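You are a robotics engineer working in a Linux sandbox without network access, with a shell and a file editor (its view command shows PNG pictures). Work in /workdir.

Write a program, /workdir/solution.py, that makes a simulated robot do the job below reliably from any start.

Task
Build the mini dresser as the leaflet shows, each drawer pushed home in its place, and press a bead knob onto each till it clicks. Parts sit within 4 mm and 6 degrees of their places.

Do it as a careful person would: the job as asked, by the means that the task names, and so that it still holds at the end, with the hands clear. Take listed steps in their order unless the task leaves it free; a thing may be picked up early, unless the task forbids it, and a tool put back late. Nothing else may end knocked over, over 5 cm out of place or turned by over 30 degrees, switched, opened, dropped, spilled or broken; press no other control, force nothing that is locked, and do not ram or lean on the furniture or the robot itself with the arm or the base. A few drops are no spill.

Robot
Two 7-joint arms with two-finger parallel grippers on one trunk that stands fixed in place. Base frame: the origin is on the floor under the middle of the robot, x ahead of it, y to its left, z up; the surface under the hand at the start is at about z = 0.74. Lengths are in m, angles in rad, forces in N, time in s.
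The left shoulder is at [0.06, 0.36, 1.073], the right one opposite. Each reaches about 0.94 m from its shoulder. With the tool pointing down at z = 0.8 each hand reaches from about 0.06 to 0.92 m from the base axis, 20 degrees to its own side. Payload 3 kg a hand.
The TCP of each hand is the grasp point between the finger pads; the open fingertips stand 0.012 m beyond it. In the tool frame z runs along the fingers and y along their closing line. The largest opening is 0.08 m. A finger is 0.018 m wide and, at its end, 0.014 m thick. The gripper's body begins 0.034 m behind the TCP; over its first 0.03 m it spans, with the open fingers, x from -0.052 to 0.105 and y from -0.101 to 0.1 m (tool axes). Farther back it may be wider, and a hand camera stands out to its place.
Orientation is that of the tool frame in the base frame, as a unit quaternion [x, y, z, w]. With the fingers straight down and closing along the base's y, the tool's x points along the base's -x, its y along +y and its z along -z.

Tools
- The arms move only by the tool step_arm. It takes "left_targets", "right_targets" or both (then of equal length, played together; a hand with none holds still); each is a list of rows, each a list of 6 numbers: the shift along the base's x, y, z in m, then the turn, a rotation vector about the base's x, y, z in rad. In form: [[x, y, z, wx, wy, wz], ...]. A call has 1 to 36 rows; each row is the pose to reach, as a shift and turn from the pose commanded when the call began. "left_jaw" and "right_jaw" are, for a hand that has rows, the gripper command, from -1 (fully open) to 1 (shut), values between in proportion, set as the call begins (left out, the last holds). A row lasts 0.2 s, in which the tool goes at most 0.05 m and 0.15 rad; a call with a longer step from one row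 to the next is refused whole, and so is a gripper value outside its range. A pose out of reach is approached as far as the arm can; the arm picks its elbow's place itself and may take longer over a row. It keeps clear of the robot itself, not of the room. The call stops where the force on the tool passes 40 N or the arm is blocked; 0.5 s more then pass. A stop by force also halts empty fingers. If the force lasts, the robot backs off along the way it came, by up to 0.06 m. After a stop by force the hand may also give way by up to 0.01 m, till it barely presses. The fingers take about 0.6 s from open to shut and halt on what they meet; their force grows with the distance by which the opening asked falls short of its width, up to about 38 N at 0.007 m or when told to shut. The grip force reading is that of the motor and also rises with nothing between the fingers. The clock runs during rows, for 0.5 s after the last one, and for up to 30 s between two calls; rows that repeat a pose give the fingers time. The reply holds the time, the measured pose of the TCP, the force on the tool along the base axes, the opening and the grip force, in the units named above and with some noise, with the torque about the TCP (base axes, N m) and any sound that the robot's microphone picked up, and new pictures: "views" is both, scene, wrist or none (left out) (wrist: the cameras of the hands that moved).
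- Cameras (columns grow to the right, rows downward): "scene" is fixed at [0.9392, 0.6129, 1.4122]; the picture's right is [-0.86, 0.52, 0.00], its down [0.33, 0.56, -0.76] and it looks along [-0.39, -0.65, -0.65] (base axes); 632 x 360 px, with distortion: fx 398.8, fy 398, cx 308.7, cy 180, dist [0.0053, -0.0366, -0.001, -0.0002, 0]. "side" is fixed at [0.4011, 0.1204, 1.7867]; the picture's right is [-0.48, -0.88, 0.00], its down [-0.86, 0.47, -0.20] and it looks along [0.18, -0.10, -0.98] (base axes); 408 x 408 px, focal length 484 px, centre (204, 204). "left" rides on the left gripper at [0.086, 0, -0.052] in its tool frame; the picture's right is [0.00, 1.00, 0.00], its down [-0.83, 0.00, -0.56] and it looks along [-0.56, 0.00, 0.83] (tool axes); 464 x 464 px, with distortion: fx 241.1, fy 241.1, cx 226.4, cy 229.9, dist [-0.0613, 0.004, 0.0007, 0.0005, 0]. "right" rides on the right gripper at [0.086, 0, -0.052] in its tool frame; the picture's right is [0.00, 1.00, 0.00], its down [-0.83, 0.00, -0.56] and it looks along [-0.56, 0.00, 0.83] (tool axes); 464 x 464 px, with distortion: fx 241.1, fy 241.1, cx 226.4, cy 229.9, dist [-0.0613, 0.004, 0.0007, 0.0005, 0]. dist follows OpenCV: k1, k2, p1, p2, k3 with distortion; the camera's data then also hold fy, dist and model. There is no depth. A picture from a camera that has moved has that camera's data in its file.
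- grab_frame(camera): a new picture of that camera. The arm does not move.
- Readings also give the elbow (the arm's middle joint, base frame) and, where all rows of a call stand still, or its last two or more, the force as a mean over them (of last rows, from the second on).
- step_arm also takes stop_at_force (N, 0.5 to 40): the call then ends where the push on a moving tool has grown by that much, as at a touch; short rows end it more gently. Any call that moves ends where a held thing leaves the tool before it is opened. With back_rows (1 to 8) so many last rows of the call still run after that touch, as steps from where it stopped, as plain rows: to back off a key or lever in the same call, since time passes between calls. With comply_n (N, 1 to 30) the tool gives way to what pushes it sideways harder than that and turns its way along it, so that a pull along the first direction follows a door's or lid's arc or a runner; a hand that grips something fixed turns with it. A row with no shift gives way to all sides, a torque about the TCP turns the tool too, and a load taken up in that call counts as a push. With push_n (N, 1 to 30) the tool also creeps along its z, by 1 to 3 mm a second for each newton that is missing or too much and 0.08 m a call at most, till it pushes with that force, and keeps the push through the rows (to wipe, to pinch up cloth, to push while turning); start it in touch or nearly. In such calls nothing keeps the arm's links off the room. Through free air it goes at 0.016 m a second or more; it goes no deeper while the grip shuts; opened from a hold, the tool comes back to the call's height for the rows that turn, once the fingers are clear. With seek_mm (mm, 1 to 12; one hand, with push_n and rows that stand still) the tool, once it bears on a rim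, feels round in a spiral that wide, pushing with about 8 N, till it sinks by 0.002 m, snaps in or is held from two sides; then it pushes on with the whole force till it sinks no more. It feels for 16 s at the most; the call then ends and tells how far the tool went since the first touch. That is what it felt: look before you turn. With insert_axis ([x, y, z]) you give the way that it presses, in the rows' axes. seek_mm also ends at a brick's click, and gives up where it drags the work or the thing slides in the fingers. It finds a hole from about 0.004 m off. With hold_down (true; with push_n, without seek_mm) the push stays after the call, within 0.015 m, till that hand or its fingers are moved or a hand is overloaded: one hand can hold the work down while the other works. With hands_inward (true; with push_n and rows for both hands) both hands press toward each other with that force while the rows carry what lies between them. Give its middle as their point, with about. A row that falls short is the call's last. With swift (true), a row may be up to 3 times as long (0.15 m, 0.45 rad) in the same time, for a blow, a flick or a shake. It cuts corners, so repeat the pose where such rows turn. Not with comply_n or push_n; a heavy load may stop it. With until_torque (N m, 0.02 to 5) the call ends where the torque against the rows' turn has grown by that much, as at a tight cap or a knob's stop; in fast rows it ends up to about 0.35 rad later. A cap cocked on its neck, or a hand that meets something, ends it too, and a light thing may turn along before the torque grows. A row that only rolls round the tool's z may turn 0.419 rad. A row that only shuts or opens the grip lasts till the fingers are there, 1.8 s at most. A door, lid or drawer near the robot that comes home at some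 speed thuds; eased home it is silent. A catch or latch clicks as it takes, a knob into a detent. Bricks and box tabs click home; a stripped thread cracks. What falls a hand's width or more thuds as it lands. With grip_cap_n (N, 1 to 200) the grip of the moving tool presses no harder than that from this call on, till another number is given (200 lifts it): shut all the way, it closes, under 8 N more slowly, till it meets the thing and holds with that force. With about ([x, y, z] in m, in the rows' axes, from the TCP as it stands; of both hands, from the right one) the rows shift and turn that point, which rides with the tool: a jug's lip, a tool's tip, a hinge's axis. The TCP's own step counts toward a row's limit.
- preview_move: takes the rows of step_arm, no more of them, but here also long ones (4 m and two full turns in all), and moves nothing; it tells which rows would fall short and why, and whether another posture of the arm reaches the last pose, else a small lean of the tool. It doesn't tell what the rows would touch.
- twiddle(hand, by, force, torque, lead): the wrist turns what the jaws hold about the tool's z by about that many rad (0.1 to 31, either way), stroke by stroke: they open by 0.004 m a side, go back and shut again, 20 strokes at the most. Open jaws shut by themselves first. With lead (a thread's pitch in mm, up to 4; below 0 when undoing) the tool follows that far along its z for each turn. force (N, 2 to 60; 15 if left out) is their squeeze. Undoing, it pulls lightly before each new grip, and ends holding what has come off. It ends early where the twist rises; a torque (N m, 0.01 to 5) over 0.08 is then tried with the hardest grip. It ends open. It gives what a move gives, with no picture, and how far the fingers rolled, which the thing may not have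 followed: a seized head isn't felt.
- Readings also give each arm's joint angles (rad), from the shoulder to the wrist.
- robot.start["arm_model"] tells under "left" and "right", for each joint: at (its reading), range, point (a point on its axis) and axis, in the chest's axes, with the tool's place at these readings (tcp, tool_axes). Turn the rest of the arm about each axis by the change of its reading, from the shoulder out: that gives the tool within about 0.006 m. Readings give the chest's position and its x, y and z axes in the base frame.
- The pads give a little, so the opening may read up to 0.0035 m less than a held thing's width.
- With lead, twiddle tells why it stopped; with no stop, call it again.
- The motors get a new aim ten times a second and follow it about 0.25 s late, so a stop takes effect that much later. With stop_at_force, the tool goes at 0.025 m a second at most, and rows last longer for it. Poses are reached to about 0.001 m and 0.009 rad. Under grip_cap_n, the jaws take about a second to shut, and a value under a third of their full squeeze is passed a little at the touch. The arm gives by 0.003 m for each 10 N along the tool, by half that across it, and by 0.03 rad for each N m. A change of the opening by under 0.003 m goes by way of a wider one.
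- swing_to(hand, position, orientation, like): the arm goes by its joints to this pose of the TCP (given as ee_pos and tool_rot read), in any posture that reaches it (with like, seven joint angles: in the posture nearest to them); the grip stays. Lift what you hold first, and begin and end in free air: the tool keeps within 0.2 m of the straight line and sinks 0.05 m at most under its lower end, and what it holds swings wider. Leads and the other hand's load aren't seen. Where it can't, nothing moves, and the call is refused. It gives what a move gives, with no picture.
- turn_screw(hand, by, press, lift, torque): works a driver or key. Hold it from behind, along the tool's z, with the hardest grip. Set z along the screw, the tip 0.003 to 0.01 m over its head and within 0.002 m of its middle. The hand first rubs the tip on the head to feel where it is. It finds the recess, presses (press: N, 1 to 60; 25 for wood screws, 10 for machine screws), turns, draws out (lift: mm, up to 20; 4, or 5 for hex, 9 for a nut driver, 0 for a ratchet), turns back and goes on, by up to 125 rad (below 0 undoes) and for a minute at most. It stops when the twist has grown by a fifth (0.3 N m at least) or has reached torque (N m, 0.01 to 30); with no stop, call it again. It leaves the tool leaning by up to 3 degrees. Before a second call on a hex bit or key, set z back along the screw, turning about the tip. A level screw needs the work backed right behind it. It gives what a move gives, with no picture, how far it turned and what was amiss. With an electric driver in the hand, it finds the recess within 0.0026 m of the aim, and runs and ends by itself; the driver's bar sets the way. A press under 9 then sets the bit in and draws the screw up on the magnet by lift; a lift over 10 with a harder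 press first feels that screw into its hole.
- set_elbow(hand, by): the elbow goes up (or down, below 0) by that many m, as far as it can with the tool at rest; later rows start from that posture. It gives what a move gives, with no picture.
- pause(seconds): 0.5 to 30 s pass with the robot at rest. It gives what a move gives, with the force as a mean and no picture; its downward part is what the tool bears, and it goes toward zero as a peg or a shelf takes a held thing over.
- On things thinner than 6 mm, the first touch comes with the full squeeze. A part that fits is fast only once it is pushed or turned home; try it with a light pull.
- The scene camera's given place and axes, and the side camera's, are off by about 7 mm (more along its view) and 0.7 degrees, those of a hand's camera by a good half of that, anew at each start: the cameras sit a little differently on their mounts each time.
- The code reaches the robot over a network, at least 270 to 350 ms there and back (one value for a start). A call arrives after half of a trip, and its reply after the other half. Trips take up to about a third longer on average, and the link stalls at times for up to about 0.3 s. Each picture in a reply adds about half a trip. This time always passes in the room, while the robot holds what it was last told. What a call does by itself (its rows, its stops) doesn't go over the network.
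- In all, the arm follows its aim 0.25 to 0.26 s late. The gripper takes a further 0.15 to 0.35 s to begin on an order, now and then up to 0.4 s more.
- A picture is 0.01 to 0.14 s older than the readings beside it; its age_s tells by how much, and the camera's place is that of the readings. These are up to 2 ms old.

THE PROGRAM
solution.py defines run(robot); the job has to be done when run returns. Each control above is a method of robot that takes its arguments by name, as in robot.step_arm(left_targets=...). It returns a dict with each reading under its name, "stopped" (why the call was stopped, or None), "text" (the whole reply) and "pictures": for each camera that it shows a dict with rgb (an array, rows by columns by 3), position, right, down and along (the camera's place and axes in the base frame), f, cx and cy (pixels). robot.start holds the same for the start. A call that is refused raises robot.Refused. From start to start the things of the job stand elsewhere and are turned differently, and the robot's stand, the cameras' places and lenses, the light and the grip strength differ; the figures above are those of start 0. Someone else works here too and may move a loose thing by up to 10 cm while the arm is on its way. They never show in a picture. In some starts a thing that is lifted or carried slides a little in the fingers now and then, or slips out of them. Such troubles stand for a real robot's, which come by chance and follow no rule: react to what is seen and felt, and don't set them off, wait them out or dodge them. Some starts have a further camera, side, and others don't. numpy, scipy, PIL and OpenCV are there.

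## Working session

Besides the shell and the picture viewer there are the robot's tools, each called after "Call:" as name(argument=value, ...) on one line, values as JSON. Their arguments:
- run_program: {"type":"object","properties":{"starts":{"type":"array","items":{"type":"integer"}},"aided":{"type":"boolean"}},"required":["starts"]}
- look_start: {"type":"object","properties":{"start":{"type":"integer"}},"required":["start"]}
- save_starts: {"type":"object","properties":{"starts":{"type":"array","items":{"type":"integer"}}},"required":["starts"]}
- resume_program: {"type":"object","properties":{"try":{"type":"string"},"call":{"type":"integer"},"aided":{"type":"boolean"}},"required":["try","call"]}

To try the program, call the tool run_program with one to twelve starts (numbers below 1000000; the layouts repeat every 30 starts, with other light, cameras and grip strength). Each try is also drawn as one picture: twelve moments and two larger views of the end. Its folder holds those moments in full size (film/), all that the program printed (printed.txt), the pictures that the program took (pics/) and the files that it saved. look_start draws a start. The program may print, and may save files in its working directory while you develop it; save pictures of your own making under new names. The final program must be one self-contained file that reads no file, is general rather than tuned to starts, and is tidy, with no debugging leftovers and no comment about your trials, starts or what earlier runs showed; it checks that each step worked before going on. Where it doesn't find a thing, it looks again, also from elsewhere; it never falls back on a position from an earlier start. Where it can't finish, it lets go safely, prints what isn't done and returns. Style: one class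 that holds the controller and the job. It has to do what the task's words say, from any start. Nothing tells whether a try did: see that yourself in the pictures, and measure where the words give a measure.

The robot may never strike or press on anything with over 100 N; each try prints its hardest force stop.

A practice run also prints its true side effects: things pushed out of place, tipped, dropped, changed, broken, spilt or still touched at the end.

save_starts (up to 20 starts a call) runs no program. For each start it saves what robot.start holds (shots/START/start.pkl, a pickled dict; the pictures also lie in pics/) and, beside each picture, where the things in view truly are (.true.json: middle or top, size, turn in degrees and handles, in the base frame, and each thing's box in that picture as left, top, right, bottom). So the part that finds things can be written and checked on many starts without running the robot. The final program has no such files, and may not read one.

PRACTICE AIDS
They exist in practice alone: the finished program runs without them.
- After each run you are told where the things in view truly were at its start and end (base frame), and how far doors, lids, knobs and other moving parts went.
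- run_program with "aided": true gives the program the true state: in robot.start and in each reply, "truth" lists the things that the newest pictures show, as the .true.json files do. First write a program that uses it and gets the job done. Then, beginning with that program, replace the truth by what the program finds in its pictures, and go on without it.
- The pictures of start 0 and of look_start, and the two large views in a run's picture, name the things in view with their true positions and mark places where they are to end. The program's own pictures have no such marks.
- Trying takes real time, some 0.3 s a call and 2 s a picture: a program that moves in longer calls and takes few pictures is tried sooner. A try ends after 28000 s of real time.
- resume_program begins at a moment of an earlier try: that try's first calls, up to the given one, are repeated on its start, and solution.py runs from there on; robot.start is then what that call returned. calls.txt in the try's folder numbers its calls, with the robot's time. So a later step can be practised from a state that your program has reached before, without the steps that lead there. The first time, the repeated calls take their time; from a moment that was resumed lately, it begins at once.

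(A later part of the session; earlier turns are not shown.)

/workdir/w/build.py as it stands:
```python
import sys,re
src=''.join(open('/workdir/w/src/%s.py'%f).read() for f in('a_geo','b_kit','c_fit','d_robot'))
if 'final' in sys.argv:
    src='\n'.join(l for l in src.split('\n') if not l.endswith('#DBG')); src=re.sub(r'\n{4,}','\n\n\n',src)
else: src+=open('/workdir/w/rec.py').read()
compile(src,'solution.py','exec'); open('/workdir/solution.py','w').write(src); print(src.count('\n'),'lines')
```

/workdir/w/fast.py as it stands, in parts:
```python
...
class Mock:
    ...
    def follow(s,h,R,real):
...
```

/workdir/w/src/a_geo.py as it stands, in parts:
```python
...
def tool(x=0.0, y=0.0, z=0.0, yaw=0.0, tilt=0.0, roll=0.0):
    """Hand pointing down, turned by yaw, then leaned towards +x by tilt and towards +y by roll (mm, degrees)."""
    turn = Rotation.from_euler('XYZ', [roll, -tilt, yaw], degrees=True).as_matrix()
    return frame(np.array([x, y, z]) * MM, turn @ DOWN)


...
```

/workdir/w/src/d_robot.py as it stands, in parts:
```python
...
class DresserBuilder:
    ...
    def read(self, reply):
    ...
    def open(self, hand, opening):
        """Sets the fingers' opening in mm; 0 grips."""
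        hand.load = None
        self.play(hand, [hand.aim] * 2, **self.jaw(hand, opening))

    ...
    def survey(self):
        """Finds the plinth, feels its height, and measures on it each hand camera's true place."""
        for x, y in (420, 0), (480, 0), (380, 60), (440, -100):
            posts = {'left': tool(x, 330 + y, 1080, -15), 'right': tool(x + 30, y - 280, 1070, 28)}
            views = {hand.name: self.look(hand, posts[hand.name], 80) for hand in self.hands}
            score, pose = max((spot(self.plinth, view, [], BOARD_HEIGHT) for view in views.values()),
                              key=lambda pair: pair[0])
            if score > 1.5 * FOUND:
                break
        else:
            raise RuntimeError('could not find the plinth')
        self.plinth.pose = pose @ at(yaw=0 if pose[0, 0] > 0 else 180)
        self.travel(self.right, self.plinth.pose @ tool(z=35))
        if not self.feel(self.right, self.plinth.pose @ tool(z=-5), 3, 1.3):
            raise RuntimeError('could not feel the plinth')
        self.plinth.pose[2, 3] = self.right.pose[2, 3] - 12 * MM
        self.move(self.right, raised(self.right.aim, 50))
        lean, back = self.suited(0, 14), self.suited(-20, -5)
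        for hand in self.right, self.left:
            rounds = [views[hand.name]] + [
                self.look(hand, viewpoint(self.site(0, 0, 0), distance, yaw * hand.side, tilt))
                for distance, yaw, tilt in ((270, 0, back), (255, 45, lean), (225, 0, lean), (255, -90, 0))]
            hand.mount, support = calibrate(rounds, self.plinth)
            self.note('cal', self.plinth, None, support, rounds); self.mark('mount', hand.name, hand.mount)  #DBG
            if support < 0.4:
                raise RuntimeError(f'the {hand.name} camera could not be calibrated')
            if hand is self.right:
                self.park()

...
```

```bash
cd /workdir/w; sed -n 520,761p src/d_robot.py
```

```text
        else:
            raise RuntimeError('the grooves under the top are not seen')
        if back > front:
            hand.hold, hand.grip, hand.source = (pose @ at(yaw=180) for pose in (hand.hold, hand.grip, hand.source))

    def panel_tops(self, views):
        """The top's seat, centred on the panels' upper edges as they stand."""
        shifts = []
        for panel in self.built[:4]:
            self.fit(panel, views, (0.7, 0.7, 0.3, 1, 0.5, 0.4), (4, 2, 1.5))
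            edge = panel.rest * MM * Z
            shifts.append((apply(panel.pose, edge) - apply(self.seat(panel), edge))[:2])
        self.mark('tops', np.array(shifts) / MM)  #DBG
        return moved(self.seat(self.kit['top']), np.r_[(np.min(shifts, 0) + np.max(shifts, 0)) / 2, 0])

    def fit_top(self, part):
        hand = self.left
        self.travel(self.right, viewpoint(self.site(-145, 10, 60), 330, self.suited(105, 85), 45), 80)
        self.pick(hand, part, self.top_grips, 25)
        self.orient_top(part)
        self.stand_guard()
        self.travel(hand, self.bearing(hand, self.seat(part) @ at(z=30)))
        for shift in self.nudges(1.0):
            views = self.watch()
            self.gauge(hand, views)
            if self.lower(hand, self.panel_tops(views) @ at(*shift), 12, 1.2):
                self.release(hand, 50)
                return self.confirm(part, self.watch(), (2, 2, 1.5, 1.5, 1.5, 1.5))
        raise RuntimeError('the top does not go onto the panels')

    def orient_knob(self, part, view):
        """Turns a bead's model so that its hole is at the right end, if the picture shows an end well."""
        eye = unit(offset(part.pose, view.camera)[:3])
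        if abs(eye[0]) > 0.45:
            ring = [(8.5 * np.sign(eye[0]), np.cos(angle), np.sin(angle)) for angle in np.arange(8) * 45 * DEG]
            inner, outer = (shade(view, part.pose, np.array(ring) * (1, radius, radius)) for radius in (0.8, 3.8))
            self.mark('hole', part.name, inner / outer, eye[0])  #DBG
            if (inner < 0.6 * outer) != (eye[0] > 0):
                part.pose = part.pose @ at(yaw=180)
                self.fit(part, [view], (2, 2, 0, 0, 0, 3))
            part.oriented = True

    def stand_by(self):
        """Puts the left hand beside the dresser, leaning towards its front."""
        hand = self.left
        if abs(coordinates(hand.aim, -70)[3] - FRONT[0]) > 60 or coordinates(hand.aim, -70)[4] < 20:
            self.travel(hand, self.plinth.pose @ tool(-110, 30, 205, FRONT[0]))
            self.travel(hand, self.plinth.pose @ tool(-110, 30, 190, *FRONT))
        self.travel(hand, self.plinth.pose @ at(self.suited(-40, -100), 290, 130, 22) @ tool(0, 0, 0, *FRONT))

    def loose_grips(self, part):
        """The right hand's grips on a drawer or a bead, those that need the least turning first."""
        if part.paint == 'brown':
            grips = [(tool(2, 0, 6.5, yaw), 16, 40) for yaw in (0, 180)]
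            grips += [(tool(0, 0, 6.5, yaw), 17, 40) for yaw in (90, -90) if part.oriented]
        else:
            grips = [(tool(0, 0, 4, yaw), 52, 76) for yaw in (0, 180)]
            grips += [(tool(-35, 0, 17, yaw), 5, 26) for yaw in (90, -90)]

        def turning(grip):
            now, then = (abs(coordinates(pose @ grip[0], 70)[3] - 15) for pose in (part.pose, self.plinth.pose))
            return max(now, then) if part.oriented else now

        leans = self.suited(-14, 0), 18
        return [(grip @ at(pitch=-lean), *rest) for lean in leans for grip, *rest in sorted(grips, key=turning)]

    def pass_over(self, part):
        """The right hand brings a part in front of the dresser."""
        hand = self.right
        self.stand_by()
        self.pick(hand, part, self.loose_grips, 14, at(x=30 if part.paint == 'brown' else 0))
        spots = [self.plinth.pose @ at(x, y, part.rest - self.plinth.rest) for x, y in HANDOVERS]
        self.set_down(hand, max(spots, key=lambda spot: min(self.room(hand, self.bearing(hand, spot), 80), 15)))
        self.park()

    def enter_drawer(self, part):
        hand = self.left
        self.pass_over(part)
        self.pick(hand, part, lambda _: [(tool(-35, 0, 4, *FRONT), 54, 80)], 15)
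        self.travel(hand, self.bearing(hand, self.seat(part) @ at(x=-112, z=3)))
        for dz, dy in self.nudges(1.0):
            view = self.look(hand)
            self.register(view)
            if (self.gauge(hand, [view]) > (9, 9)).any():
                raise RuntimeError(f'the {part.name} has slid in the fingers')
            bay = self.bay(part, [view]) @ at(0, dy, 2.4 + dz)
            self.move(hand, self.bearing(hand, bay @ at(x=-96)), pace=10)
            self.feel(hand, self.bearing(hand, bay @ at(x=-22)), 4, 4)
            self.mark('enter', part.name, offset(self.seat(part), part.pose), hand.force)  #DBG
            if offset(bay, part.pose)[0] > -30:
                self.back_off(68)
                return bay @ at(0, -dy, -2.4 - dz)
            self.move(hand, self.bearing(hand, bay @ at(x=-112)), pace=15)
        raise RuntimeError(f'the {part.name} does not go into its bay')

    def face(self, part):
        """A picture of the dresser's front, around a part's place."""
        view = self.look(self.left, moved(self.plinth.pose @ tool(-150, 0, 10, *FRONT), part.seat[:3, 3] * (0, 1, 0.8)))
        self.register(view)
        return view

    def insert_drawer(self, part):
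        """Slides a drawer in by its front plate, then steers it home by its peg."""
        hand = self.left
        bay = self.bay(part, [self.face(part)]) if self.entered(part) else self.enter_drawer(part)
        pinch = tool(-52.5, 0, 3.3, *FRONT)
        self.travel(hand, bay @ at(-34) @ pinch, 16)
        self.move(hand, bay @ at(-11) @ pinch, pace=6, stop_at_force=4)
        self.creep(bay @ at(-8) @ pinch, 2.5)
        self.open(hand, 0)
        bay = raised(bay, gap(bay @ pinch, hand.pose)[2] / MM + 0.3)
        for dy in 0, 0.6, -0.6, 1.2, -1.2, 0, 1.8, -1.8:
            self.creep(bay @ at(-0.3, dy) @ pinch, 2.5)
            reached = hand.pose @ inverse(pinch)
            self.mark('home', part.name, dy, offset(bay, reached), hand.force, hand.opening)  #DBG
            if offset(bay, reached)[0] > -2:
                break
            self.move(hand, moved(hand.aim, -3 * MM * bay[:3, 0]), pace=1.5)
        self.back_off(14)
        part.pose = self.seat(part) @ at(offset(bay, reached)[0])
        self.confirm(part, [self.face(part)], (2, 0.7, 0.3, 0.3, 0.5, 1))

    def thread_knob(self, part):
        """Fetches a bead, feels for the peg with its hole and presses it on."""
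        hand, drawer = self.left, self.kit[part.name.replace('knob', 'drawer')]
        self.pass_over(part)
        self.pick(hand, part, lambda _: [(KNOB_GRIP, 16, 40)] if part.oriented else [], 12)
        for count, (dz, dy) in enumerate(self.nudges(0.8)):
            if count % 5 == 0:
                self.travel(hand, self.bearing(hand, self.seat(part) @ at(x=-75)))
                view = self.look(hand)
                self.register(view)
                self.fit(drawer, [view], (1.5, 1, 0.1, 0, 0, 0.7), (4, 2, 1.5))
                if (self.gauge(hand, [view]) > (3, 8)).any():
                    raise RuntimeError(f'the {part.name} has slid in the fingers')
            peg = self.seat(part) @ at(0, offset(self.seat(part), drawer.pose @ at(x=-44))[1] + dy, dz)
            self.move(hand, self.bearing(hand, peg @ at(x=-10.5)), pace=15)
            if self.creep(self.bearing(hand, peg @ at(x=-3)), 2.5):
                self.creep(self.bearing(hand, peg @ at(x=3.5)), 5)
            self.mark('peg', part.name, offset(self.seat(part), part.pose), (dy, dz), hand.force, self.clicked)  #DBG
            if self.clicked:
                return
            self.move(hand, moved(hand.aim, offset(part.pose, peg @ at(x=-11))[0] * MM * peg[:3, 0]), pace=3)
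        self.move(hand, self.bearing(hand, self.seat(part) @ at(x=-40)), pace=20)
        raise RuntimeError(f'the {part.name} does not go onto its peg')

    def regrip_knob(self, part):
        """Takes hold of a bead that already sits on its peg and presses it home."""
        hand = self.left
        self.fit(part, [self.face(part)], (5, 0.7, 0.3, 0, 0.5, 1), (12, 6, 3, 1.5))
        goal = part.pose @ KNOB_GRIP
        self.travel(hand, moved(goal, -25 * MM * part.pose[:3, 0]), 22)
        self.move(hand, moved(goal, -4 * MM * part.pose[:3, 0]), pace=4, stop_at_force=3)
        self.trim(hand, goal)
        self.open(hand, 0)
        if abs(hand.opening - 16) > 3:
            part.loose = True
            self.back_off(21)
            raise RuntimeError(f'the {part.name} is not on its peg')
        self.take(hand, part, goal, 21)
        clicked, self.clicked = self.clicked, False
        self.creep(self.bearing(hand, self.seat(part) @ at(x=0 if clicked else 3.5)), 5)
        self.clicked |= clicked

    def press_knob(self, part):
        if self.entered(part):
            self.regrip_knob(part)
        else:
            self.clicked = False
            self.thread_knob(part)
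        self.back_off(21)
        part.pose = self.seat(part)
        if not self.clicked:
            raise RuntimeError(f'the {part.name} has not clicked')
        self.confirm(part, [self.face(part)], (3, 0.7, 0.3, 0, 0.5, 1))

    # ------------------------------------------------------------ the job

    def attempt(self, step, part):
        """Runs a step till it works. Returns whether it did."""
        for count in range(ATTEMPTS):
            try:
                self.mark('step', part.name, count)  #DBG
                step(part)
                self.built.append(part)
                return True
            except (RuntimeError, self.robot.Refused) as setback:
                print(f'{part.name}: {setback}')
                self.mark('setback', part.name, str(setback))  #DBG
                self.let_go(count == ATTEMPTS - 1 or step in (self.insert_drawer, self.press_knob))
        return False

    def let_go(self, unload):
        """Frees the hands after a setback; a load goes back to where it was taken from."""
        for hand in self.hands:
            with suppress(RuntimeError, self.robot.Refused):
                if hand.load and unload:
                    self.set_down(hand, hand.source)

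    def parts(self, kind):
        return [part for part in self.kit.values() if part.name.endswith(kind)]

    def assemble(self):
        self.survey()
        self.find_carcass()
        for step, kind in (self.stand_panel, 'panel'), (self.slide_shelf, 'shelf'), (self.fit_top, 'top'):
            for part in self.parts(kind):
                if not self.attempt(step, part):
                    return
        self.stand_by()
        self.search(self.right, self.parts('drawer') + self.parts('knob'),
                    [viewpoint(self.site(*point), distance, 0, -12) for point, distance in (
                        ((-55, -240, 0), 260), ((-40, -335, -10), 190), ((-110, -335, -10), 190))])
        fitted = [self.attempt(self.insert_drawer, part) for part in self.parts('drawer')]
        for part in compress(self.parts('knob'), fitted):
            self.attempt(self.press_knob, part)

    def run(self):
        try:
            self.assemble()
        except (RuntimeError, self.robot.Refused) as setback:
            print(setback)
        for hand in self.hands if self.plinth.pose is not None else ():
            with suppress(RuntimeError, self.robot.Refused):
                turn = coordinates(hand.aim, -70 * hand.side)[3:]
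                self.travel(hand, self.plinth.pose @ tool(self.suited(-40, -110), 280 * hand.side, 190, *turn))
        missing = [part.name for part in list(self.kit.values())[1:] if not any(part is done for done in self.built)]
        print('Not done: ' + ', '.join(missing) if missing else 'The dresser is built.')

    def mark(self, *what):  #DBG
        self.robot.mark(*what)  #DBG

    def note(self, kind, part, before, score, views):  #DBG
        self.mark(kind, part.name, before, part.pose, score, [view.number for view in views], {other.name: other.pose for other in self.around()})  #DBG


def run(robot):
    robot = _Rec(robot)  #DBG
    try: DresserBuilder(robot).run()  #DBG
    finally: robot.save()  #DBG
    return  #DBG
    DresserBuilder(robot).run()
```

```bash
cd /workdir/w; cat fast.py; cat rec.py; cat lv.py
```

```text
# fast.py [layout numbers] : kinematic mock with arm model and perfect vision
import re,sys,os,numpy as np,time
import arm
src=open('/workdir/solution.py').read(); exec(compile(src,'/workdir/solution.py','exec'))
np.set_printoptions(suppress=True,precision=2,linewidth=200)
LAY=[((685,-5),(-175,-28,-176)),((585,45),(-176,143,-91)),((535,45),(-197,80,87)),((735,45),(-163,25,-27)),((585,95),(-170,-20,-162)),((535,95),(-150,164,87)),((635,95),(-211,167,91)),((535,95),(-163,200,75)),((735,95),(-151,93,-87)),((585,-5),(-151,57,-96)),((585,95),(-160,-3,-20)),((735,95),(-190,134,78)),((635,95),(-172,115,143)),((585,-55),(-163,190,-90)),((585,-5),(-163,190,-90)),((685,45),(-160,-10,119)),((585,95),(-170,151,-129)),((685,45),(-176,146,31)),((635,45),(-163,190,-90)),((535,45),(-163,190,-90)),((635,95),(-176,159,-146)),((735,-55),(-184,206,-103)),((535,45),(-124,-29,-94)),((685,45),(-193,206,-81)),((735,45),(-163,190,-90)),((535,95),(-183,131,-170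)),((585,-55),(-172,124,12)),((735,45),(-196,97,-98)),((585,45),(-151,69,-75)),((535,95),(-186,107,-109)),((535,-55),(-190,30,10)),((735,-55),(-140,-20,100))]
def segd(a,b,c,d):
    t=np.linspace(0,1,8)[:,None]; return np.linalg.norm((a+t*(b-a))[:,None]-(c+t*(d-c))[None],axis=2).min()
class Mock:
    class Refused(Exception): pass
    def __init__(s,O,top):
        s.K=K=make_kit(); s.o=o=at(*O,748); K['plinth'].pose=o@at(z=18); s.rows=s.calls=s.pics=0; s.step='survey'; s.worst={}
        for n,a in{'back panel':at(-65,190,57,90),'right panel':at(25,140,57),'middle panel':at(25,190,57),'left panel':at(25,240,57),'right shelf':at(-110,335,11.5),'left shelf':at(15,335,11.5),
            'pink drawer':at(-117,-245,21),'teal drawer':at(8,-155,21),'orange drawer':at(-117,-155,21),'blue drawer':at(8,-245,21),'top':at(top[0],top[1],6,top[2]+90),
            'pink knob':at(-153.5,-335,8.1),'teal knob':at(-93.5,-335,8.1),'orange knob':at(-33.5,-335,8.1),'blue knob':at(26.5,-335,8.1)}.items(): K[n].pose=o@a
        for n,a in EXTRA.items(): K[n].pose=o@at(*a)
        s.q={h:arm.AM[h]['at'].copy() for h in('left','right')}; s.P={h:frame(*arm.fk(h,s.q[h])[:2]) for h in s.q}; s.w={'left':80,'right':80}; s.held={}
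        s.start=s.reply(); s.start['pictures']={h:s.pic(h) for h in s.P}; s.start['arm_model']=arm.D['arm_model']; s.start['chest position']=arm.CH
    def reply(s,text=''):
        r={'text':text,'stopped':None,'pictures':{}}
        for h,P in s.P.items(): r.update({h+'_ee_pos':list(P[:3,3]),h+'_tool_rot':list(Rotation.from_matrix(P[:3,:3]).as_quat()),h+'_wrist_force':[0,0,0],h+'_gripper_width':s.w[h]*MM,h+'_joint angles':list(s.q[h]),h+'_elbow':list(arm.fk(h,s.q[h])[2][3])})
        return r
    def pic(s,h):
        s.pics+=1; C=s.P[h]@MOUNT
        return dict(rgb=np.zeros((8,8,3),np.uint8),position=C[:3,3],right=C[:3,0],down=C[:3,1],along=C[:3,2],f=241,cx=230,cy=230)
    def pause(s,seconds): return s.reply()
    def grab_frame(s,camera): return {'pictures':{camera:s.pic(camera)}}
    def note(s,k,v,h):
        if k not in s.worst or v<s.worst[k][0]: s.worst[k]=(v,s.step,coordinates(inverse(s.o@at(z=18))@s.P[h],-70 if h=='left' else 70).round().astype(int))
    def check(s,h):
        q=s.q[h]; lo,hi=arm.AM[h]['range'].T; m=np.minimum(q-lo,hi-q); s.note(h[0]+' limit j%d'%(m.argmin()+1),m.min(),h) if m.min()<0.15 else None
        if q[3]<0.85: s.note(h[0]+' stretch',q[3],h)
        F={g:arm.fk(g,s.q[g]) for g in s.q}
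        x,_,pts,ax=F[h]; sv=np.linalg.svd(np.r_[np.cross(ax,x-pts).T,ax.T*.3])[1][-1]
        if sv<0.04: s.note(h[0]+' sing '+s.step.split()[-1],sv,h)
        if abs(q[2])>1.0: s.note(h[0]+' q3',-abs(q[2]),h)
        if h=='right':
            v=F[h][2][3][1]-s.o[1,3]+0.51
            if v<0.06: s.note('wall',v,h)
        S={g:[(F[g][2][3],F[g][2][4]),(F[g][2][4],F[g][2][6]),(F[g][2][6],F[g][0]-0.1*F[g][1][:,2])] for g in F}
        d=min(segd(*a,*b) for a in S['left'] for b in S['right'])
        if d<0.22: s.note('arms',d,h)
        z=F[h][2][4][2]-0.748
        if z<0.17: s.note(h[0]+' wrist z',z,h)
    def follow(s,h,R,real):
        q=s.q[h]; P0=s.P[h]; short=0
        for r in R:
            G=frame(P0[:3,3]+r[:3],twist(r)[:3,:3]@P0[:3,:3]); q1=arm.track(h,q,G[:3,3],G[:3,:3],it=4 if real else 14); P=frame(*arm.fk(h,q1)[:2]); d=apart(P,G)
            if d[0]>1: q1=arm.track(h,q1,G[:3,3],G[:3,:3],it=8); P=frame(*arm.fk(h,q1)[:2]); d=apart(P,G)
            bad=d[0]>2 or d[1]>1; short=max(short,d[0] if bad else 0)
            if real:
                s.q[h]=q1; s.P[h]=G; s.check(h)
                if np.abs(q1-q).max()>0.5: s.note(h[0]+' jump',-np.abs(q1-q).max(),h)
                if bad: s.note(h[0]+' SHORT',-d[0],h)
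            q=q1
        return short
    def preview_move(s,**k):
        h='left' if 'left_targets' in k else 'right'
        return {'text':'fall short' if s.follow(h,np.array(k[h+'_targets']),False) else 'ok'}
    def swing_to(s,hand,position,orientation,like):
        h=hand; G=frame(position,Rotation.from_quat(orientation).as_matrix()); like=np.array(like); q=arm.track(h,like,G[:3,3],G[:3,:3],it=40,null=lambda q:.3*(like-q)); q=arm.track(h,q,G[:3,3],G[:3,:3]); q0=s.q[h]; P0=s.P[h]
        assert apart(frame(*arm.fk(h,q)[:2]),G)[0]<1,'swing'
        for t in np.linspace(0,1,12):
            s.q[h]=q0+t*(q-q0); s.P[h]=frame(*arm.fk(h,s.q[h])[:2]); s.check(h); s.note(h[0]+' swing dev',-np.linalg.norm(s.P[h][:3,3]-(P0[:3,3]*(1-t)+t*G[:3,3])),h)
        s.P[h]=G; s.calls+=1; s.swings=getattr(s,'swings',0)+1
        return s.reply()
    def step_arm(s,**k):
        h='left' if 'left_targets' in k else 'right'; R=np.array(k[h+'_targets']); s.rows+=len(R); s.calls+=1; text=''
        assert len(R)<=36
        T=[np.eye(4)]+[twist(r) for r in R]
        for a,b in zip(T,T[1:]):
            d=apart(a,b)
            if d[0]>50 or d[1]>8.59: raise s.Refused('long row %s'%d)
        if h+'_jaw' in k:
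            s.w0=s.w[h]; s.w[h]=40*(1-k[h+'_jaw'])
            if s.w[h]>0:
                if h in s.held:
                    p=s.held.pop(h)[0]; n=B.kit[s.step]
                    if h=='left' and offset(s.o,p.pose)[0]>-90 and abs(offset(s.o,p.pose)[1])<70: p.pose=s.o@at(z=18)@n.seat
            else:
                G=np.array(list(product((-6,0,6),np.arange(-s.w0/2,s.w0/2,.25),(0,4,8,11)))); ys=G[:,1]
                for p in list(s.K.values())[1:]:
                    pts=apply(inverse(p.pose)@s.P[h],G*MM); ins=np.any([((pts@b.planes[:,:3].T+b.planes[:,3])<0).all(1) for b in p.solids],0)
                    if ins.any() and ('drawer' not in p.name or apart(p.pose,s.o@at(z=18)@p.seat)[0]>20): s.w[h]=np.ptp(ys[ins]); s.held[h]=(p,inverse(s.P[h])@p.pose)
        s.follow(h,R,True)
        if os.environ.get('T') and re.search(os.environ['T'],h[0]+' '+s.step): print('     ',s.step,h[0],len(R),coordinates(inverse(s.o@at(z=18))@s.P[h],-70 if h=='left' else 70).round().astype(int),s.q[h],'elb',arm.fk(h,s.q[h])[2][3])
        if h in s.held:
            p,H=s.held[h]; p.pose=s.P[h]@H
            if 'knob' in p.name and h=='left' and -54<offset(s.o,p.pose)[0]: text='heard: snap'
        return s.reply(text)
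def refine(item,views,*a,**k):
    T=m.K[item.name].pose
    if 'shelf' in item.name and apart(T,item.pose)[1]>90: T=m.K[item.name].pose=T@at(yaw=180)
    item.pose=T; return 1.0
def overlap(*a,**k): return 1.0
def spot(item,*a,**k): return 1.0,m.K[item.name].pose
def calibrate(views,plinth): return np.eye(4),1.0
def shade(view,pose,points):
    p=np.array(points)
    if abs(p[0,0])>30: return 10 if p[0,0]>0 else 100
    return 10 if p[0,0]>0 and np.abs(p[:,1]).max()<2 else 100
def mark(self,*a):
    if a[0]=='step': m.step=a[1]
DresserBuilder.mark=mark; DresserBuilder.note=lambda *a:None
EXTRA=eval(os.environ.get('EXTRA','{}'))
for i in (map(int,sys.argv[1:]) if sys.argv[1:] else range(len(LAY))):
    m=Mock(*LAY[i]); print('==',i,LAY[i]); B=DresserBuilder(m); B.run(); print('  calls',m.calls,'rows',m.rows,'pics',m.pics,'swings',getattr(m,'swings',0))
    for k,v in sorted(m.worst.items()): print('   %s %.3f'%(k,v[0]),*v[1:])


# ---- development recorder (not part of the final program) ----
import pickle as _pickle, time as _time


class _Rec:
    def __init__(s, robot):
        s._r = robot; s.Refused = robot.Refused; s.start = robot.start
        s.log = [('start', {}, s._slim(robot.start), _time.time(), _time.process_time())]

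    def _slim(s, r):
        r = dict(r)
        r['pictures'] = {k: {a: b for a, b in p.items() if a != 'rgb'} for k, p in (r.get('pictures') or {}).items()}
        return r

    def __getattr__(s, name):
        def call(**kw):
            try:
                r = getattr(s._r, name)(**kw)
            except s.Refused as e:
                s.log.append((name, kw, {'refused': str(e)}, _time.time(), _time.process_time())); raise
            s.log.append((name, kw, s._slim(r), _time.time(), _time.process_time()))
            return r
        return call

    def mark(s, *a):
        s.log.append(('mark', {}, a, _time.time(), _time.process_time()))

    def save(s):
        _pickle.dump(s.log, open('log.pkl', 'wb'))
# lv.py run [regex of step] [-a all calls] [-f fits]
import sys,re
from vt import *
np.set_printoptions(suppress=True,precision=1,linewidth=200,formatter={'float':lambda x:'%.1f'%x})
def extra(t): return ' | '.join(l for l in t.split('\n') if not l.startswith(('left_','right_','chest','time_s','stops so far','left joints','right joints'))).replace('the force on the tool changed by as much as was asked','TOUCH').split('; the commanded')[0]
def show(run,pat='.',allc=False,fits=False):
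    L=load(run,False); step='survey'; n=-1; P=np.eye(4); K=make_kit(); truth=None
    for e in L:
        if e[0]!='mark':
            n+=1; r=e[2]
            if r.get('pictures'): truth=r.get('truth')
            if not re.search(pat,step): continue
            t=r.get('refused') or extra(r.get('text',''))
            if e[0]=='step_arm':
                h='left' if 'left_targets' in e[1] else 'right'
                if 'refused' in r: print('  #%d'%n,t); continue
                if allc or (t and 'TOUCH' not in t) :
                    T=frame(r[h+'_ee_pos'],Rot.from_quat(r[h+'_tool_rot']).as_matrix())
                    print('  #%d %.0fs %s r%d'%(n,r['time_s'],h[0],len(e[1][h+'_targets'])),coordinates(inverse(P)@T,-70 if h=='left' else 70),'F',np.array(r[h+'_wrist_force']),'w%.1f'%(r[h+'_gripper_width']*1e3),t[:230],('q '+str(np.round(r[h+'_joint angles'],2).tolist())) if t and 'TOUCH' not in t and 'heard' not in t else '')
            elif e[0]=='preview_move' and 'short' in t: print('  #%d preview'%n,t[:200])
            continue
        a=e[2]
        if a[0]=='step': step=a[1]
        if a[0] in('cal','fit') and a[1]=='plinth' and a[3] is not None: P=a[3]
        if not re.search(pat,step): continue
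        if a[0] in('aim','view','anchor','short','mount'): continue
        if a[0] in('fit','spot','cal'):
            if fits or a[4]<0.4 or a[0]=='spot':
                ref=P@K[a[1]].seat; o=offset(ref,a[3]); tr=''
                if truth:
                    c=apply(a[3],(K[a[1]].corners.min(0)+K[a[1]].corners.max(0))/2); t=min(truth,key=lambda t:np.linalg.norm(t['centre']-c)); tr='err %s'%((c-t['centre'])*1e3)
                print('   %s %s %.2f v%s'%(a[0],a[1],a[4],a[5]),'seat' if abs(o[:3]).max()<120 else 'at',o if abs(o[:3]).max()<120 else offset(P,a[3]),tr)
        else: print(('#%d '%n if a[0]=='step' else '   ')+' '.join(str(np.array(x)).replace('\n','') if not isinstance(x,(str,float,np.floating)) else ('%.2f'%x if not isinstance(x,str) else x) for x in a))
def pic(run,num,name=None,reach=None,s=2,kind=None):
    L=load(run,False); K=make_kit(); files={c:sorted(glob.glob('/workdir/runs/%s/pics/*_%s.png'%(run,c)),key=lambda f:int(os.path.basename(f).split('_')[0])) for c in('left','right')}
    pics={}; V=None; best=None
    for e in L:
        if e[0]!='mark':
            for c,p in (e[2].get('pictures') or {}).items():
                if c in files: pics[c]=(p,files[c].pop(0))
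        elif e[2][0]=='view' and e[2][1]==num:
            a=e[2]; p,f=pics[a[2]]; p=dict(p,rgb=cv2.imread(f)[...,::-1].copy()); V=develop(p); V.raw=p['rgb']; V.camera=a[3]; V.file=f
            for pose,o in a[4]: b=copy(hand_shape(round(o))); b.pose=pose; V.blind.append(b)
        elif e[2][0]=='anchor' and e[2][1]==num: V.camera=e[2][2]
        elif e[2][0] in('fit','spot','cal') and num in e[2][5] and (name is None or e[2][1]==name): best=e[2]
    if best:
        for k,p in best[6].items(): K[k].pose=p
        it=K[best[1]]; it.pose=best[3]; it.prior=best[2]
        return V,it,[k for k in K.values() if k.pose is not None and k is not it]
    return V,None,[]
def over(run,num,name=None,s=2,half=None,gain=1):
    V,it,oth=pic(run,num,name)
    im=draw(V,[it],oth,s=s) if it else cv2.resize(V.raw,None,fx=s,fy=s)
    if gain!=1: im=(255*(im/255.)**(1/gain)).astype(np.uint8)
    if half:
        c=np.clip(project(V,it.pose[None,:3,3])[0].astype(int),half,464-half); im=im[(c[1]-half)*s:(c[1]+half)*s,(c[0]-half)*s:(c[0]+half)*s]
    return im[::-1,::-1]
if __name__=='__main__':
    A=[a for a in sys.argv[1:] if a[0]!='-']
    show(A[0],A[1] if A[1:] else '.','-a' in sys.argv,'-f' in sys.argv)
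```

```bash
cd /workdir/w; python - <<'E'
s=open('fast.py').read()
s=s.replace("""        s.follow(h,R,True)
        if os.environ""","""        if 'stop_at_force' in k and s.step=='survey':
            R=R[:1].copy(); R[0,:3]=[0,0,0.778-s.P[h][2,3]]; text='changed by as much as was asked'
        s.follow(h,R,True)
        if os.environ""")
open('fast.py','w').write(s)
E
python build.py; nproc; (for i in 2 5 21 8 30 31 0 13; do echo $i; done) | xargs -P 4 -I{} sh -c 'python fast.py {} > /tmp/f{}.txt 2>&1'; cat /tmp/f2.txt /tmp/f5.txt /tmp/f21.txt /tmp/f8.txt /tmp/f30.txt /tmp/f31.txt /tmp/f0.txt /tmp/f13.txt
```

```text
1302 lines
2
== 2 ((535, 45), (-197, 80, 87))
The dresser is built.
  calls 442 rows 2280 pics 82 swings 0
   l limit j4 0.000 left shelf [-141  308   55    0   14    0]
   l q3 -1.449 top [-197   80   73   -3    0    0]
   l sing knob 0.028 blue knob [ -40  280  190 -180   40    0]
   l sing shelf 0.019 left shelf [-141  162   55    0   14    0]
   l sing top 0.020 top [-197   80   73   -3    0    0]
== 5 ((535, 95), (-150, 164, 87))
The dresser is built.
  calls 442 rows 2280 pics 82 swings 0
   l jump -0.569 top [-150  164   53   -3    0    0]
   l limit j4 0.000 left shelf [-141  279   55    0   14    0]
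   l limit j5 0.013 blue knob [ -40  280  190 -180   40    0]
   l q3 -1.686 top [-150  164   73   -3    0    0]
   l sing knob 0.023 blue knob [ -40  280  190 -180   40    0]
   l sing shelf 0.013 left shelf [-141  122   55    0   14    0]
   l sing top 0.022 top [-150  164   53   -3    0    0]
   wall 0.049 survey [ -85 -375  304   28    0    0]
== 21 ((735, -55), (-184, 206, -103))
The dresser is built.
  calls 440 rows 2235 pics 82 swings 0
   l sing panel 0.037 back panel [ 42  28 119 -90   0 -10]
   l stretch 0.778 back panel [ 42  28 119 -90   0 -10]
== 8 ((735, 95), (-151, 93, -87))
The dresser is built.
  calls 440 rows 2228 pics 82 swings 0
   l sing knob 0.021 blue knob [-110  280  190 -180   40    0]
   r SHORT -8.438 survey [ 0  0 12  0  0  0]
   r sing survey 0.002 survey [-5  0 74  0 -1  0]
   r stretch 0.480 survey [-2 -3 37  0  0  0]
   wall 0.049 survey [-285 -375  304   28    0    0]
== 30 ((535, -55), (-190, 30, 10))
The dresser is built.
  calls 441 rows 2283 pics 82 swings 0
   l limit j4 0.046 left shelf [-141  335   55    0   14    0]
   l q3 -1.402 top [-145   25  148  -90    0  -38]
   l sing knob 0.031 blue knob [ -40  280  190 -180   40    0]
   l sing shelf 0.025 left shelf [-141  335   55    0   14    0]
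   r limit j4 0.141 teal drawer [-195 -155   97   90    0  -14]
== 31 ((735, -55), (-140, -20, 100))
The dresser is built.
  calls 440 rows 2234 pics 82 swings 0
   l sing panel 0.037 back panel [ 42  28 119 -90   0 -10]
   l stretch 0.778 back panel [ 42  28 119 -90   0 -10]
== 0 ((685, -5), (-175, -28, -176))
The dresser is built.
  calls 440 rows 2258 pics 82 swings 0
   l q3 -1.046 top [-145   25  148  -90    0  -38]
   l sing knob 0.027 blue knob [-103  280  190 -180   40    0]
== 13 ((585, -55), (-163, 190, -90))
The dresser is built.
  calls 442 rows 2274 pics 82 swings 0
   l sing knob 0.037 blue knob [ -60  280  190 -180   40    0]
   l sing shelf 0.029 left shelf [-141  335   55    0   14    0]
```

```bash
cd /workdir/w; python - <<'E'
s=open('src/d_robot.py').read()
s=s.replace("self.plinth.pose @ tool(z=35))","self.plinth.pose @ tool(-38, 0, 35))").replace("self.plinth.pose @ tool(z=-5), 3, 1.3)","self.plinth.pose @ tool(-38, 0, -5), 3, 1.3)")
open('src/d_robot.py','w').write(s)
E
python build.py; python fast.py 8
```

```text
1302 lines
== 8 ((735, 95), (-151, 93, -87))
The dresser is built.
  calls 440 rows 2226 pics 82 swings 0
   l sing knob 0.021 blue knob [-110  280  190 -180   40    0]
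   r sing survey 0.034 survey [-66  66 141 -46  10 -10]
   r stretch 0.754 survey [-66  66 141 -46  10 -10]
   wall 0.049 survey [-285 -375  304   28    0    0]
```

Call:
run_program(starts=[122,125,141,128,139,142], aided=true)

```text
start 122: the program ran to its end; ended at 204 s after 125 calls; force stops 0; side effects: none; picture: runs/017_start122/film.png
truly, at the start (base frame, m): side panel middle [0.56, 0.282, 0.805], turned 0.0 degrees; middle panel middle [0.56, 0.235, 0.805], turned 0.0 degrees; side panel middle [0.56, 0.188, 0.805], turned -180.0 degrees; wide panel middle [0.47, 0.235, 0.805], turned -90.0 degrees; card shelf middle [0.55, 0.38, 0.759], turned -90.0 degrees; card shelf middle [0.425, 0.38, 0.759], turned -90.0 degrees; dresser top middle [0.338, 0.125, 0.761], turned 87.0 degrees; card drawer middle [0.418, -0.2, 0.769], turned -90.0 degrees; card drawer middle [0.543, -0.11, 0.769], turned -90.0 degrees; card drawer middle [0.418, -0.11, 0.769], turned -90.0 degrees; card drawer middle [0.543, -0.2, 0.769], turned -90.0 degrees; bead knob middle [0.562, -0.29, 0.756], turned -90.0 degrees; bead knob middle [0.502, -0.29, 0.756], turned -90.0 degrees; bead knob middle [0.442, -0.29, 0.756], turned -90.0 degrees; bead knob middle [0.382, -0.29, 0.756], turned -90.0 degrees; mini dresser leaflet middle [0.743, 0.083, 0.873], turned -87.0 degrees
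truly, at the end (base frame, m): side panel middle [0.53, 0.104, 0.809], turned 0.0 degrees; middle panel middle [0.53, 0.046, 0.809], turned 0.0 degrees; side panel middle [0.53, -0.012, 0.809], turned -180.0 degrees; wide panel middle [0.577, 0.046, 0.809], turned -90.0 degrees; card shelf middle [0.55, 0.38, 0.759], turned -90.0 degrees; card shelf middle [0.425, 0.38, 0.759], turned -90.0 degrees; dresser top middle [0.338, 0.125, 0.761], turned 87.0 degrees; card drawer middle [0.418, -0.2, 0.769], turned -90.0 degrees; card drawer middle [0.543, -0.11, 0.769], turned -90.0 degrees; card drawer middle [0.418, -0.11, 0.769], turned -90.0 degrees; card drawer middle [0.543, -0.2, 0.769], turned -90.0 degrees; bead knob middle [0.562, -0.29, 0.756], turned -90.0 degrees; bead knob middle [0.502, -0.29, 0.756], turned -90.0 degrees; bead knob middle [0.442, -0.29, 0.756], turned -90.0 degrees; bead knob middle [0.382, -0.29, 0.756], turned -90.0 degrees; grooved plinth middle [0.535, 0.045, 0.757], turned -90.0 degrees
right shelf: the right shelf lies where it cannot be gripped
right shelf: the right shelf lies where it cannot be gripped
right shelf: the right shelf lies where it cannot be gripped
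right shelf: the right shelf lies where it cannot be gripped
Not done: right shelf, left shelf, top, pink drawer, teal drawer, orange drawer, blue drawer, pink knob, teal knob, orange knob, blue knob

start 125: the program ran to its end; ended at 1218 s after 708 calls; force stops 0; side effects: none; picture: runs/017_start125/film.png
truly, at the start (base frame, m): side panel middle [0.56, 0.332, 0.805], turned 0.0 degrees; middle panel middle [0.56, 0.285, 0.805], turned 0.0 degrees; side panel middle [0.56, 0.238, 0.805], turned -180.0 degrees; wide panel middle [0.47, 0.285, 0.805], turned -90.0 degrees; card shelf middle [0.55, 0.43, 0.759], turned -90.0 degrees; card shelf middle [0.425, 0.43, 0.759], turned -90.0 degrees; dresser top middle [0.385, 0.259, 0.761], turned 87.0 degrees; card drawer middle [0.418, -0.15, 0.769], turned -90.0 degrees; card drawer middle [0.543, -0.06, 0.769], turned -90.0 degrees; card drawer middle [0.418, -0.06, 0.769], turned -90.0 degrees; card drawer middle [0.543, -0.15, 0.769], turned -90.0 degrees; bead knob middle [0.561, -0.24, 0.756], turned -90.0 degrees; bead knob middle [0.501, -0.24, 0.756], turned -90.0 degrees; bead knob middle [0.441, -0.24, 0.756], turned -90.0 degrees; bead knob middle [0.381, -0.24, 0.756], turned -90.0 degrees; mini dresser leaflet middle [0.743, 0.102, 0.873], turned -91.0 degrees
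truly, at the end (base frame, m): side panel middle [0.531, 0.153, 0.809], turned 0.0 degrees; middle panel middle [0.531, 0.096, 0.809], turned 0.0 degrees; side panel middle [0.531, 0.037, 0.809], turned -180.0 degrees; wide panel middle [0.578, 0.096, 0.809], turned -90.0 degrees; card shelf middle [0.533, 0.126, 0.812], turned -90.0 degrees; card shelf middle [0.534, 0.065, 0.812], turned 91.0 degrees; dresser top middle [0.537, 0.096, 0.872], turned -90.0 degrees; card drawer middle [0.529, 0.126, 0.787], turned -90.0 degrees; card drawer middle [0.529, 0.065, 0.787], turned -90.0 degrees; card drawer middle [0.53, 0.126, 0.836], turned -90.0 degrees; card drawer middle [0.531, 0.066, 0.836], turned -90.0 degrees; bead knob middle [0.484, 0.066, 0.836], turned -90.0 degrees; bead knob middle [0.484, 0.126, 0.836], turned -90.0 degrees; bead knob middle [0.482, 0.064, 0.787], turned -90.0 degrees; bead knob middle [0.482, 0.126, 0.787], turned -90.0 degrees; grooved plinth middle [0.536, 0.095, 0.757], turned -90.0 degrees
teal knob: the teal knob is not seen in its place
blue knob: the fingers did not close on the blue knob
blue knob: the fingers did not close on the blue knob
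The dresser is built.

start 141: the program ran to its end; ended at 1049 s after 644 calls; force stops 0; side effects: none; picture: runs/017_start141/film.png
truly, at the start (base frame, m): side panel middle [0.76, 0.182, 0.805], turned 0.0 degrees; middle panel middle [0.76, 0.135, 0.805], turned 0.0 degrees; side panel middle [0.76, 0.088, 0.805], turned -180.0 degrees; wide panel middle [0.67, 0.135, 0.805], turned -90.0 degrees; card shelf middle [0.75, 0.28, 0.759], turned -90.0 degrees; card shelf middle [0.625, 0.28, 0.759], turned -90.0 degrees; dresser top middle [0.551, 0.151, 0.761], turned -103.0 degrees; card drawer middle [0.618, -0.3, 0.769], turned -90.0 degrees; card drawer middle [0.743, -0.21, 0.769], turned -90.0 degrees; card drawer middle [0.618, -0.21, 0.769], turned -90.0 degrees; card drawer middle [0.743, -0.3, 0.769], turned -90.0 degrees; bead knob middle [0.761, -0.39, 0.756], turned -90.0 degrees; bead knob middle [0.701, -0.39, 0.756], turned -90.0 degrees; bead knob middle [0.641, -0.39, 0.756], turned -90.0 degrees; bead knob middle [0.581, -0.39, 0.756], turned -90.0 degrees; mini dresser board middle [0.665, -0.055, 0.75], turned -90.0 degrees
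truly, at the end (base frame, m): side panel middle [0.731, 0.003, 0.809], turned 0.0 degrees; middle panel middle [0.731, -0.054, 0.809], turned 0.0 degrees; side panel middle [0.731, -0.113, 0.809], turned -180.0 degrees; wide panel middle [0.778, -0.055, 0.809], turned -90.0 degrees; card shelf middle [0.732, -0.024, 0.812], turned -90.0 degrees; card shelf middle [0.733, -0.085, 0.813], turned -90.0 degrees; dresser top middle [0.737, -0.054, 0.872], turned -90.0 degrees; card drawer middle [0.729, -0.024, 0.787], turned -90.0 degrees; card drawer middle [0.729, -0.084, 0.787], turned -90.0 degrees; card drawer middle [0.73, -0.023, 0.836], turned -90.0 degrees; card drawer middle [0.731, -0.084, 0.836], turned -90.0 degrees; bead knob middle [0.682, -0.085, 0.787], turned -90.0 degrees; bead knob middle [0.683, -0.024, 0.836], turned -90.0 degrees; bead knob middle [0.684, -0.084, 0.836], turned -90.0 degrees; bead knob middle [0.682, -0.024, 0.787], turned -90.0 degrees; mini dresser board middle [0.665, -0.055, 0.75], turned -90.0 degrees
left shelf: the left shelf slipped out of the fingers
The dresser is built.

start 128: the program ran to its end; ended at 1120 s after 685 calls; force stops 0; side effects: none; picture: runs/017_start128/film.png
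truly, at the start (base frame, m): side panel middle [0.76, 0.332, 0.805], turned 0.0 degrees; middle panel middle [0.76, 0.285, 0.805], turned 0.0 degrees; side panel middle [0.76, 0.238, 0.805], turned -180.0 degrees; wide panel middle [0.67, 0.285, 0.805], turned -90.0 degrees; card shelf middle [0.75, 0.43, 0.759], turned -90.0 degrees; card shelf middle [0.625, 0.43, 0.759], turned -90.0 degrees; dresser top middle [0.584, 0.188, 0.761], turned -87.0 degrees; card drawer middle [0.618, -0.15, 0.769], turned -90.0 degrees; card drawer middle [0.743, -0.06, 0.769], turned -90.0 degrees; card drawer middle [0.618, -0.06, 0.769], turned -90.0 degrees; card drawer middle [0.743, -0.15, 0.769], turned -90.0 degrees; bead knob middle [0.761, -0.24, 0.756], turned -90.0 degrees; bead knob middle [0.701, -0.24, 0.756], turned -90.0 degrees; bead knob middle [0.641, -0.24, 0.756], turned -90.0 degrees; bead knob middle [0.581, -0.24, 0.756], turned -90.0 degrees; grooved plinth middle [0.735, 0.095, 0.757], turned -90.0 degrees
truly, at the end (base frame, m): side panel middle [0.731, 0.153, 0.809], turned 0.0 degrees; middle panel middle [0.731, 0.095, 0.809], turned 0.0 degrees; side panel middle [0.731, 0.037, 0.809], turned 180.0 degrees; wide panel middle [0.778, 0.095, 0.809], turned -90.0 degrees; card shelf middle [0.734, 0.126, 0.812], turned -90.0 degrees; card shelf middle [0.733, 0.065, 0.812], turned -90.0 degrees; dresser top middle [0.737, 0.095, 0.872], turned -90.0 degrees; card drawer middle [0.729, 0.126, 0.787], turned -90.0 degrees; card drawer middle [0.729, 0.064, 0.787], turned -90.0 degrees; card drawer middle [0.73, 0.127, 0.836], turned -90.0 degrees; card drawer middle [0.73, 0.066, 0.836], turned -90.0 degrees; bead knob middle [0.684, 0.066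, 0.836], turned -90.0 degrees; bead knob middle [0.683, 0.126, 0.836], turned -90.0 degrees; bead knob middle [0.682, 0.064, 0.787], turned -90.0 degrees; bead knob middle [0.682, 0.126, 0.787], turned -90.0 degrees; mini dresser board middle [0.665, 0.095, 0.75], turned -90.0 degrees
orange drawer: the orange drawer is not home
The dresser is built.

start 139: the program ran to its end; ended at 1132 s after 663 calls; force stops 0; side effects: none; picture: runs/017_start139/film.png
truly, at the start (base frame, m): side panel middle [0.56, 0.282, 0.805], turned 0.0 degrees; middle panel middle [0.56, 0.235, 0.805], turned 0.0 degrees; side panel middle [0.56, 0.188, 0.805], turned -180.0 degrees; wide panel middle [0.47, 0.235, 0.805], turned -90.0 degrees; card shelf middle [0.55, 0.38, 0.759], turned -90.0 degrees; card shelf middle [0.425, 0.38, 0.759], turned -90.0 degrees; dresser top middle [0.372, 0.235, 0.761], turned -90.0 degrees; card drawer middle [0.418, -0.2, 0.769], turned -90.0 degrees; card drawer middle [0.543, -0.11, 0.769], turned -90.0 degrees; card drawer middle [0.418, -0.11, 0.769], turned -90.0 degrees; card drawer middle [0.543, -0.2, 0.769], turned -90.0 degrees; bead knob middle [0.561, -0.29, 0.756], turned -90.0 degrees; bead knob middle [0.501, -0.29, 0.756], turned -90.0 degrees; bead knob middle [0.441, -0.29, 0.756], turned -90.0 degrees; bead knob middle [0.381, -0.29, 0.756], turned -90.0 degrees; mini dresser leaflet middle [0.751, 0.032, 0.873], turned -91.0 degrees
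truly, at the end (base frame, m): side panel middle [0.531, 0.103, 0.809], turned 0.0 degrees; middle panel middle [0.531, 0.045, 0.809], turned 0.0 degrees; side panel middle [0.531, -0.013, 0.809], turned 180.0 degrees; wide panel middle [0.578, 0.045, 0.809], turned -90.0 degrees; card shelf middle [0.532, 0.076, 0.812], turned -90.0 degrees; card shelf middle [0.533, 0.015, 0.812], turned 89.0 degrees; dresser top middle [0.536, 0.046, 0.872], turned -90.0 degrees; card drawer middle [0.529, 0.076, 0.787], turned -90.0 degrees; card drawer middle [0.529, 0.015, 0.787], turned -90.0 degrees; card drawer middle [0.529, 0.076, 0.836], turned -89.0 degrees; card drawer middle [0.53, 0.015, 0.836], turned -90.0 degrees; bead knob middle [0.483, 0.076, 0.836], turned -89.0 degrees; bead knob middle [0.482, 0.076, 0.787], turned -90.0 degrees; bead knob middle [0.483, 0.016, 0.836], turned -90.0 degrees; bead knob middle [0.482, 0.015, 0.787], turned -90.0 degrees; grooved plinth middle [0.536, 0.045, 0.757], turned -90.0 degrees
top: the top slipped out of the fingers
orange drawer: the orange drawer is not home
The dresser is built.

start 142: the program ran to its end; ended at 1440 s after 900 calls; force stops 0; side effects: none; picture: runs/017_start142/film.png
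truly, at the start (base frame, m): side panel middle [0.56, 0.282, 0.805], turned 0.0 degrees; middle panel middle [0.56, 0.235, 0.805], turned 0.0 degrees; side panel middle [0.56, 0.188, 0.805], turned -180.0 degrees; wide panel middle [0.47, 0.235, 0.805], turned -90.0 degrees; card shelf middle [0.55, 0.38, 0.759], turned -90.0 degrees; card shelf middle [0.425, 0.38, 0.759], turned -90.0 degrees; dresser top middle [0.411, 0.016, 0.761], turned -94.0 degrees; card drawer middle [0.418, -0.2, 0.769], turned -90.0 degrees; card drawer middle [0.543, -0.11, 0.769], turned -90.0 degrees; card drawer middle [0.418, -0.11, 0.769], turned -90.0 degrees; card drawer middle [0.543, -0.2, 0.769], turned -90.0 degrees; bead knob middle [0.561, -0.29, 0.756], turned -90.0 degrees; bead knob middle [0.501, -0.29, 0.756], turned -90.0 degrees; bead knob middle [0.441, -0.29, 0.756], turned -90.0 degrees; bead knob middle [0.381, -0.29, 0.756], turned -90.0 degrees; mini dresser board middle [0.465, 0.045, 0.75], turned -90.0 degrees
truly, at the end (base frame, m): side panel middle [0.531, 0.103, 0.809], turned 0.0 degrees; middle panel middle [0.531, 0.045, 0.809], turned 0.0 degrees; side panel middle [0.531, -0.013, 0.809], turned -180.0 degrees; wide panel middle [0.578, 0.045, 0.809], turned -90.0 degrees; card shelf middle [0.533, 0.075, 0.812], turned -89.0 degrees; card shelf middle [0.534, 0.015, 0.812], turned 90.0 degrees; dresser top middle [0.537, 0.045, 0.872], turned -90.0 degrees; card drawer middle [0.529, 0.076, 0.787], turned -89.0 degrees; card drawer middle [0.529, 0.015, 0.787], turned -90.0 degrees; card drawer middle [0.53, 0.075, 0.836], turned -90.0 degrees; card drawer middle [0.531, 0.014, 0.836], turned -90.0 degrees; bead knob middle [0.484, 0.014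, 0.836], turned -90.0 degrees; bead knob middle [0.483, 0.075, 0.836], turned -90.0 degrees; bead knob middle [0.482, 0.014, 0.787], turned -90.0 degrees; bead knob middle [0.482, 0.075, 0.787], turned -89.0 degrees; grooved plinth middle [0.536, 0.045, 0.757], turned -90.0 degrees
left panel: the left panel does not go into its groove
left panel: the left panel does not go into its groove
blue drawer: the blue drawer has slid in the fingers
The dresser is built.
```

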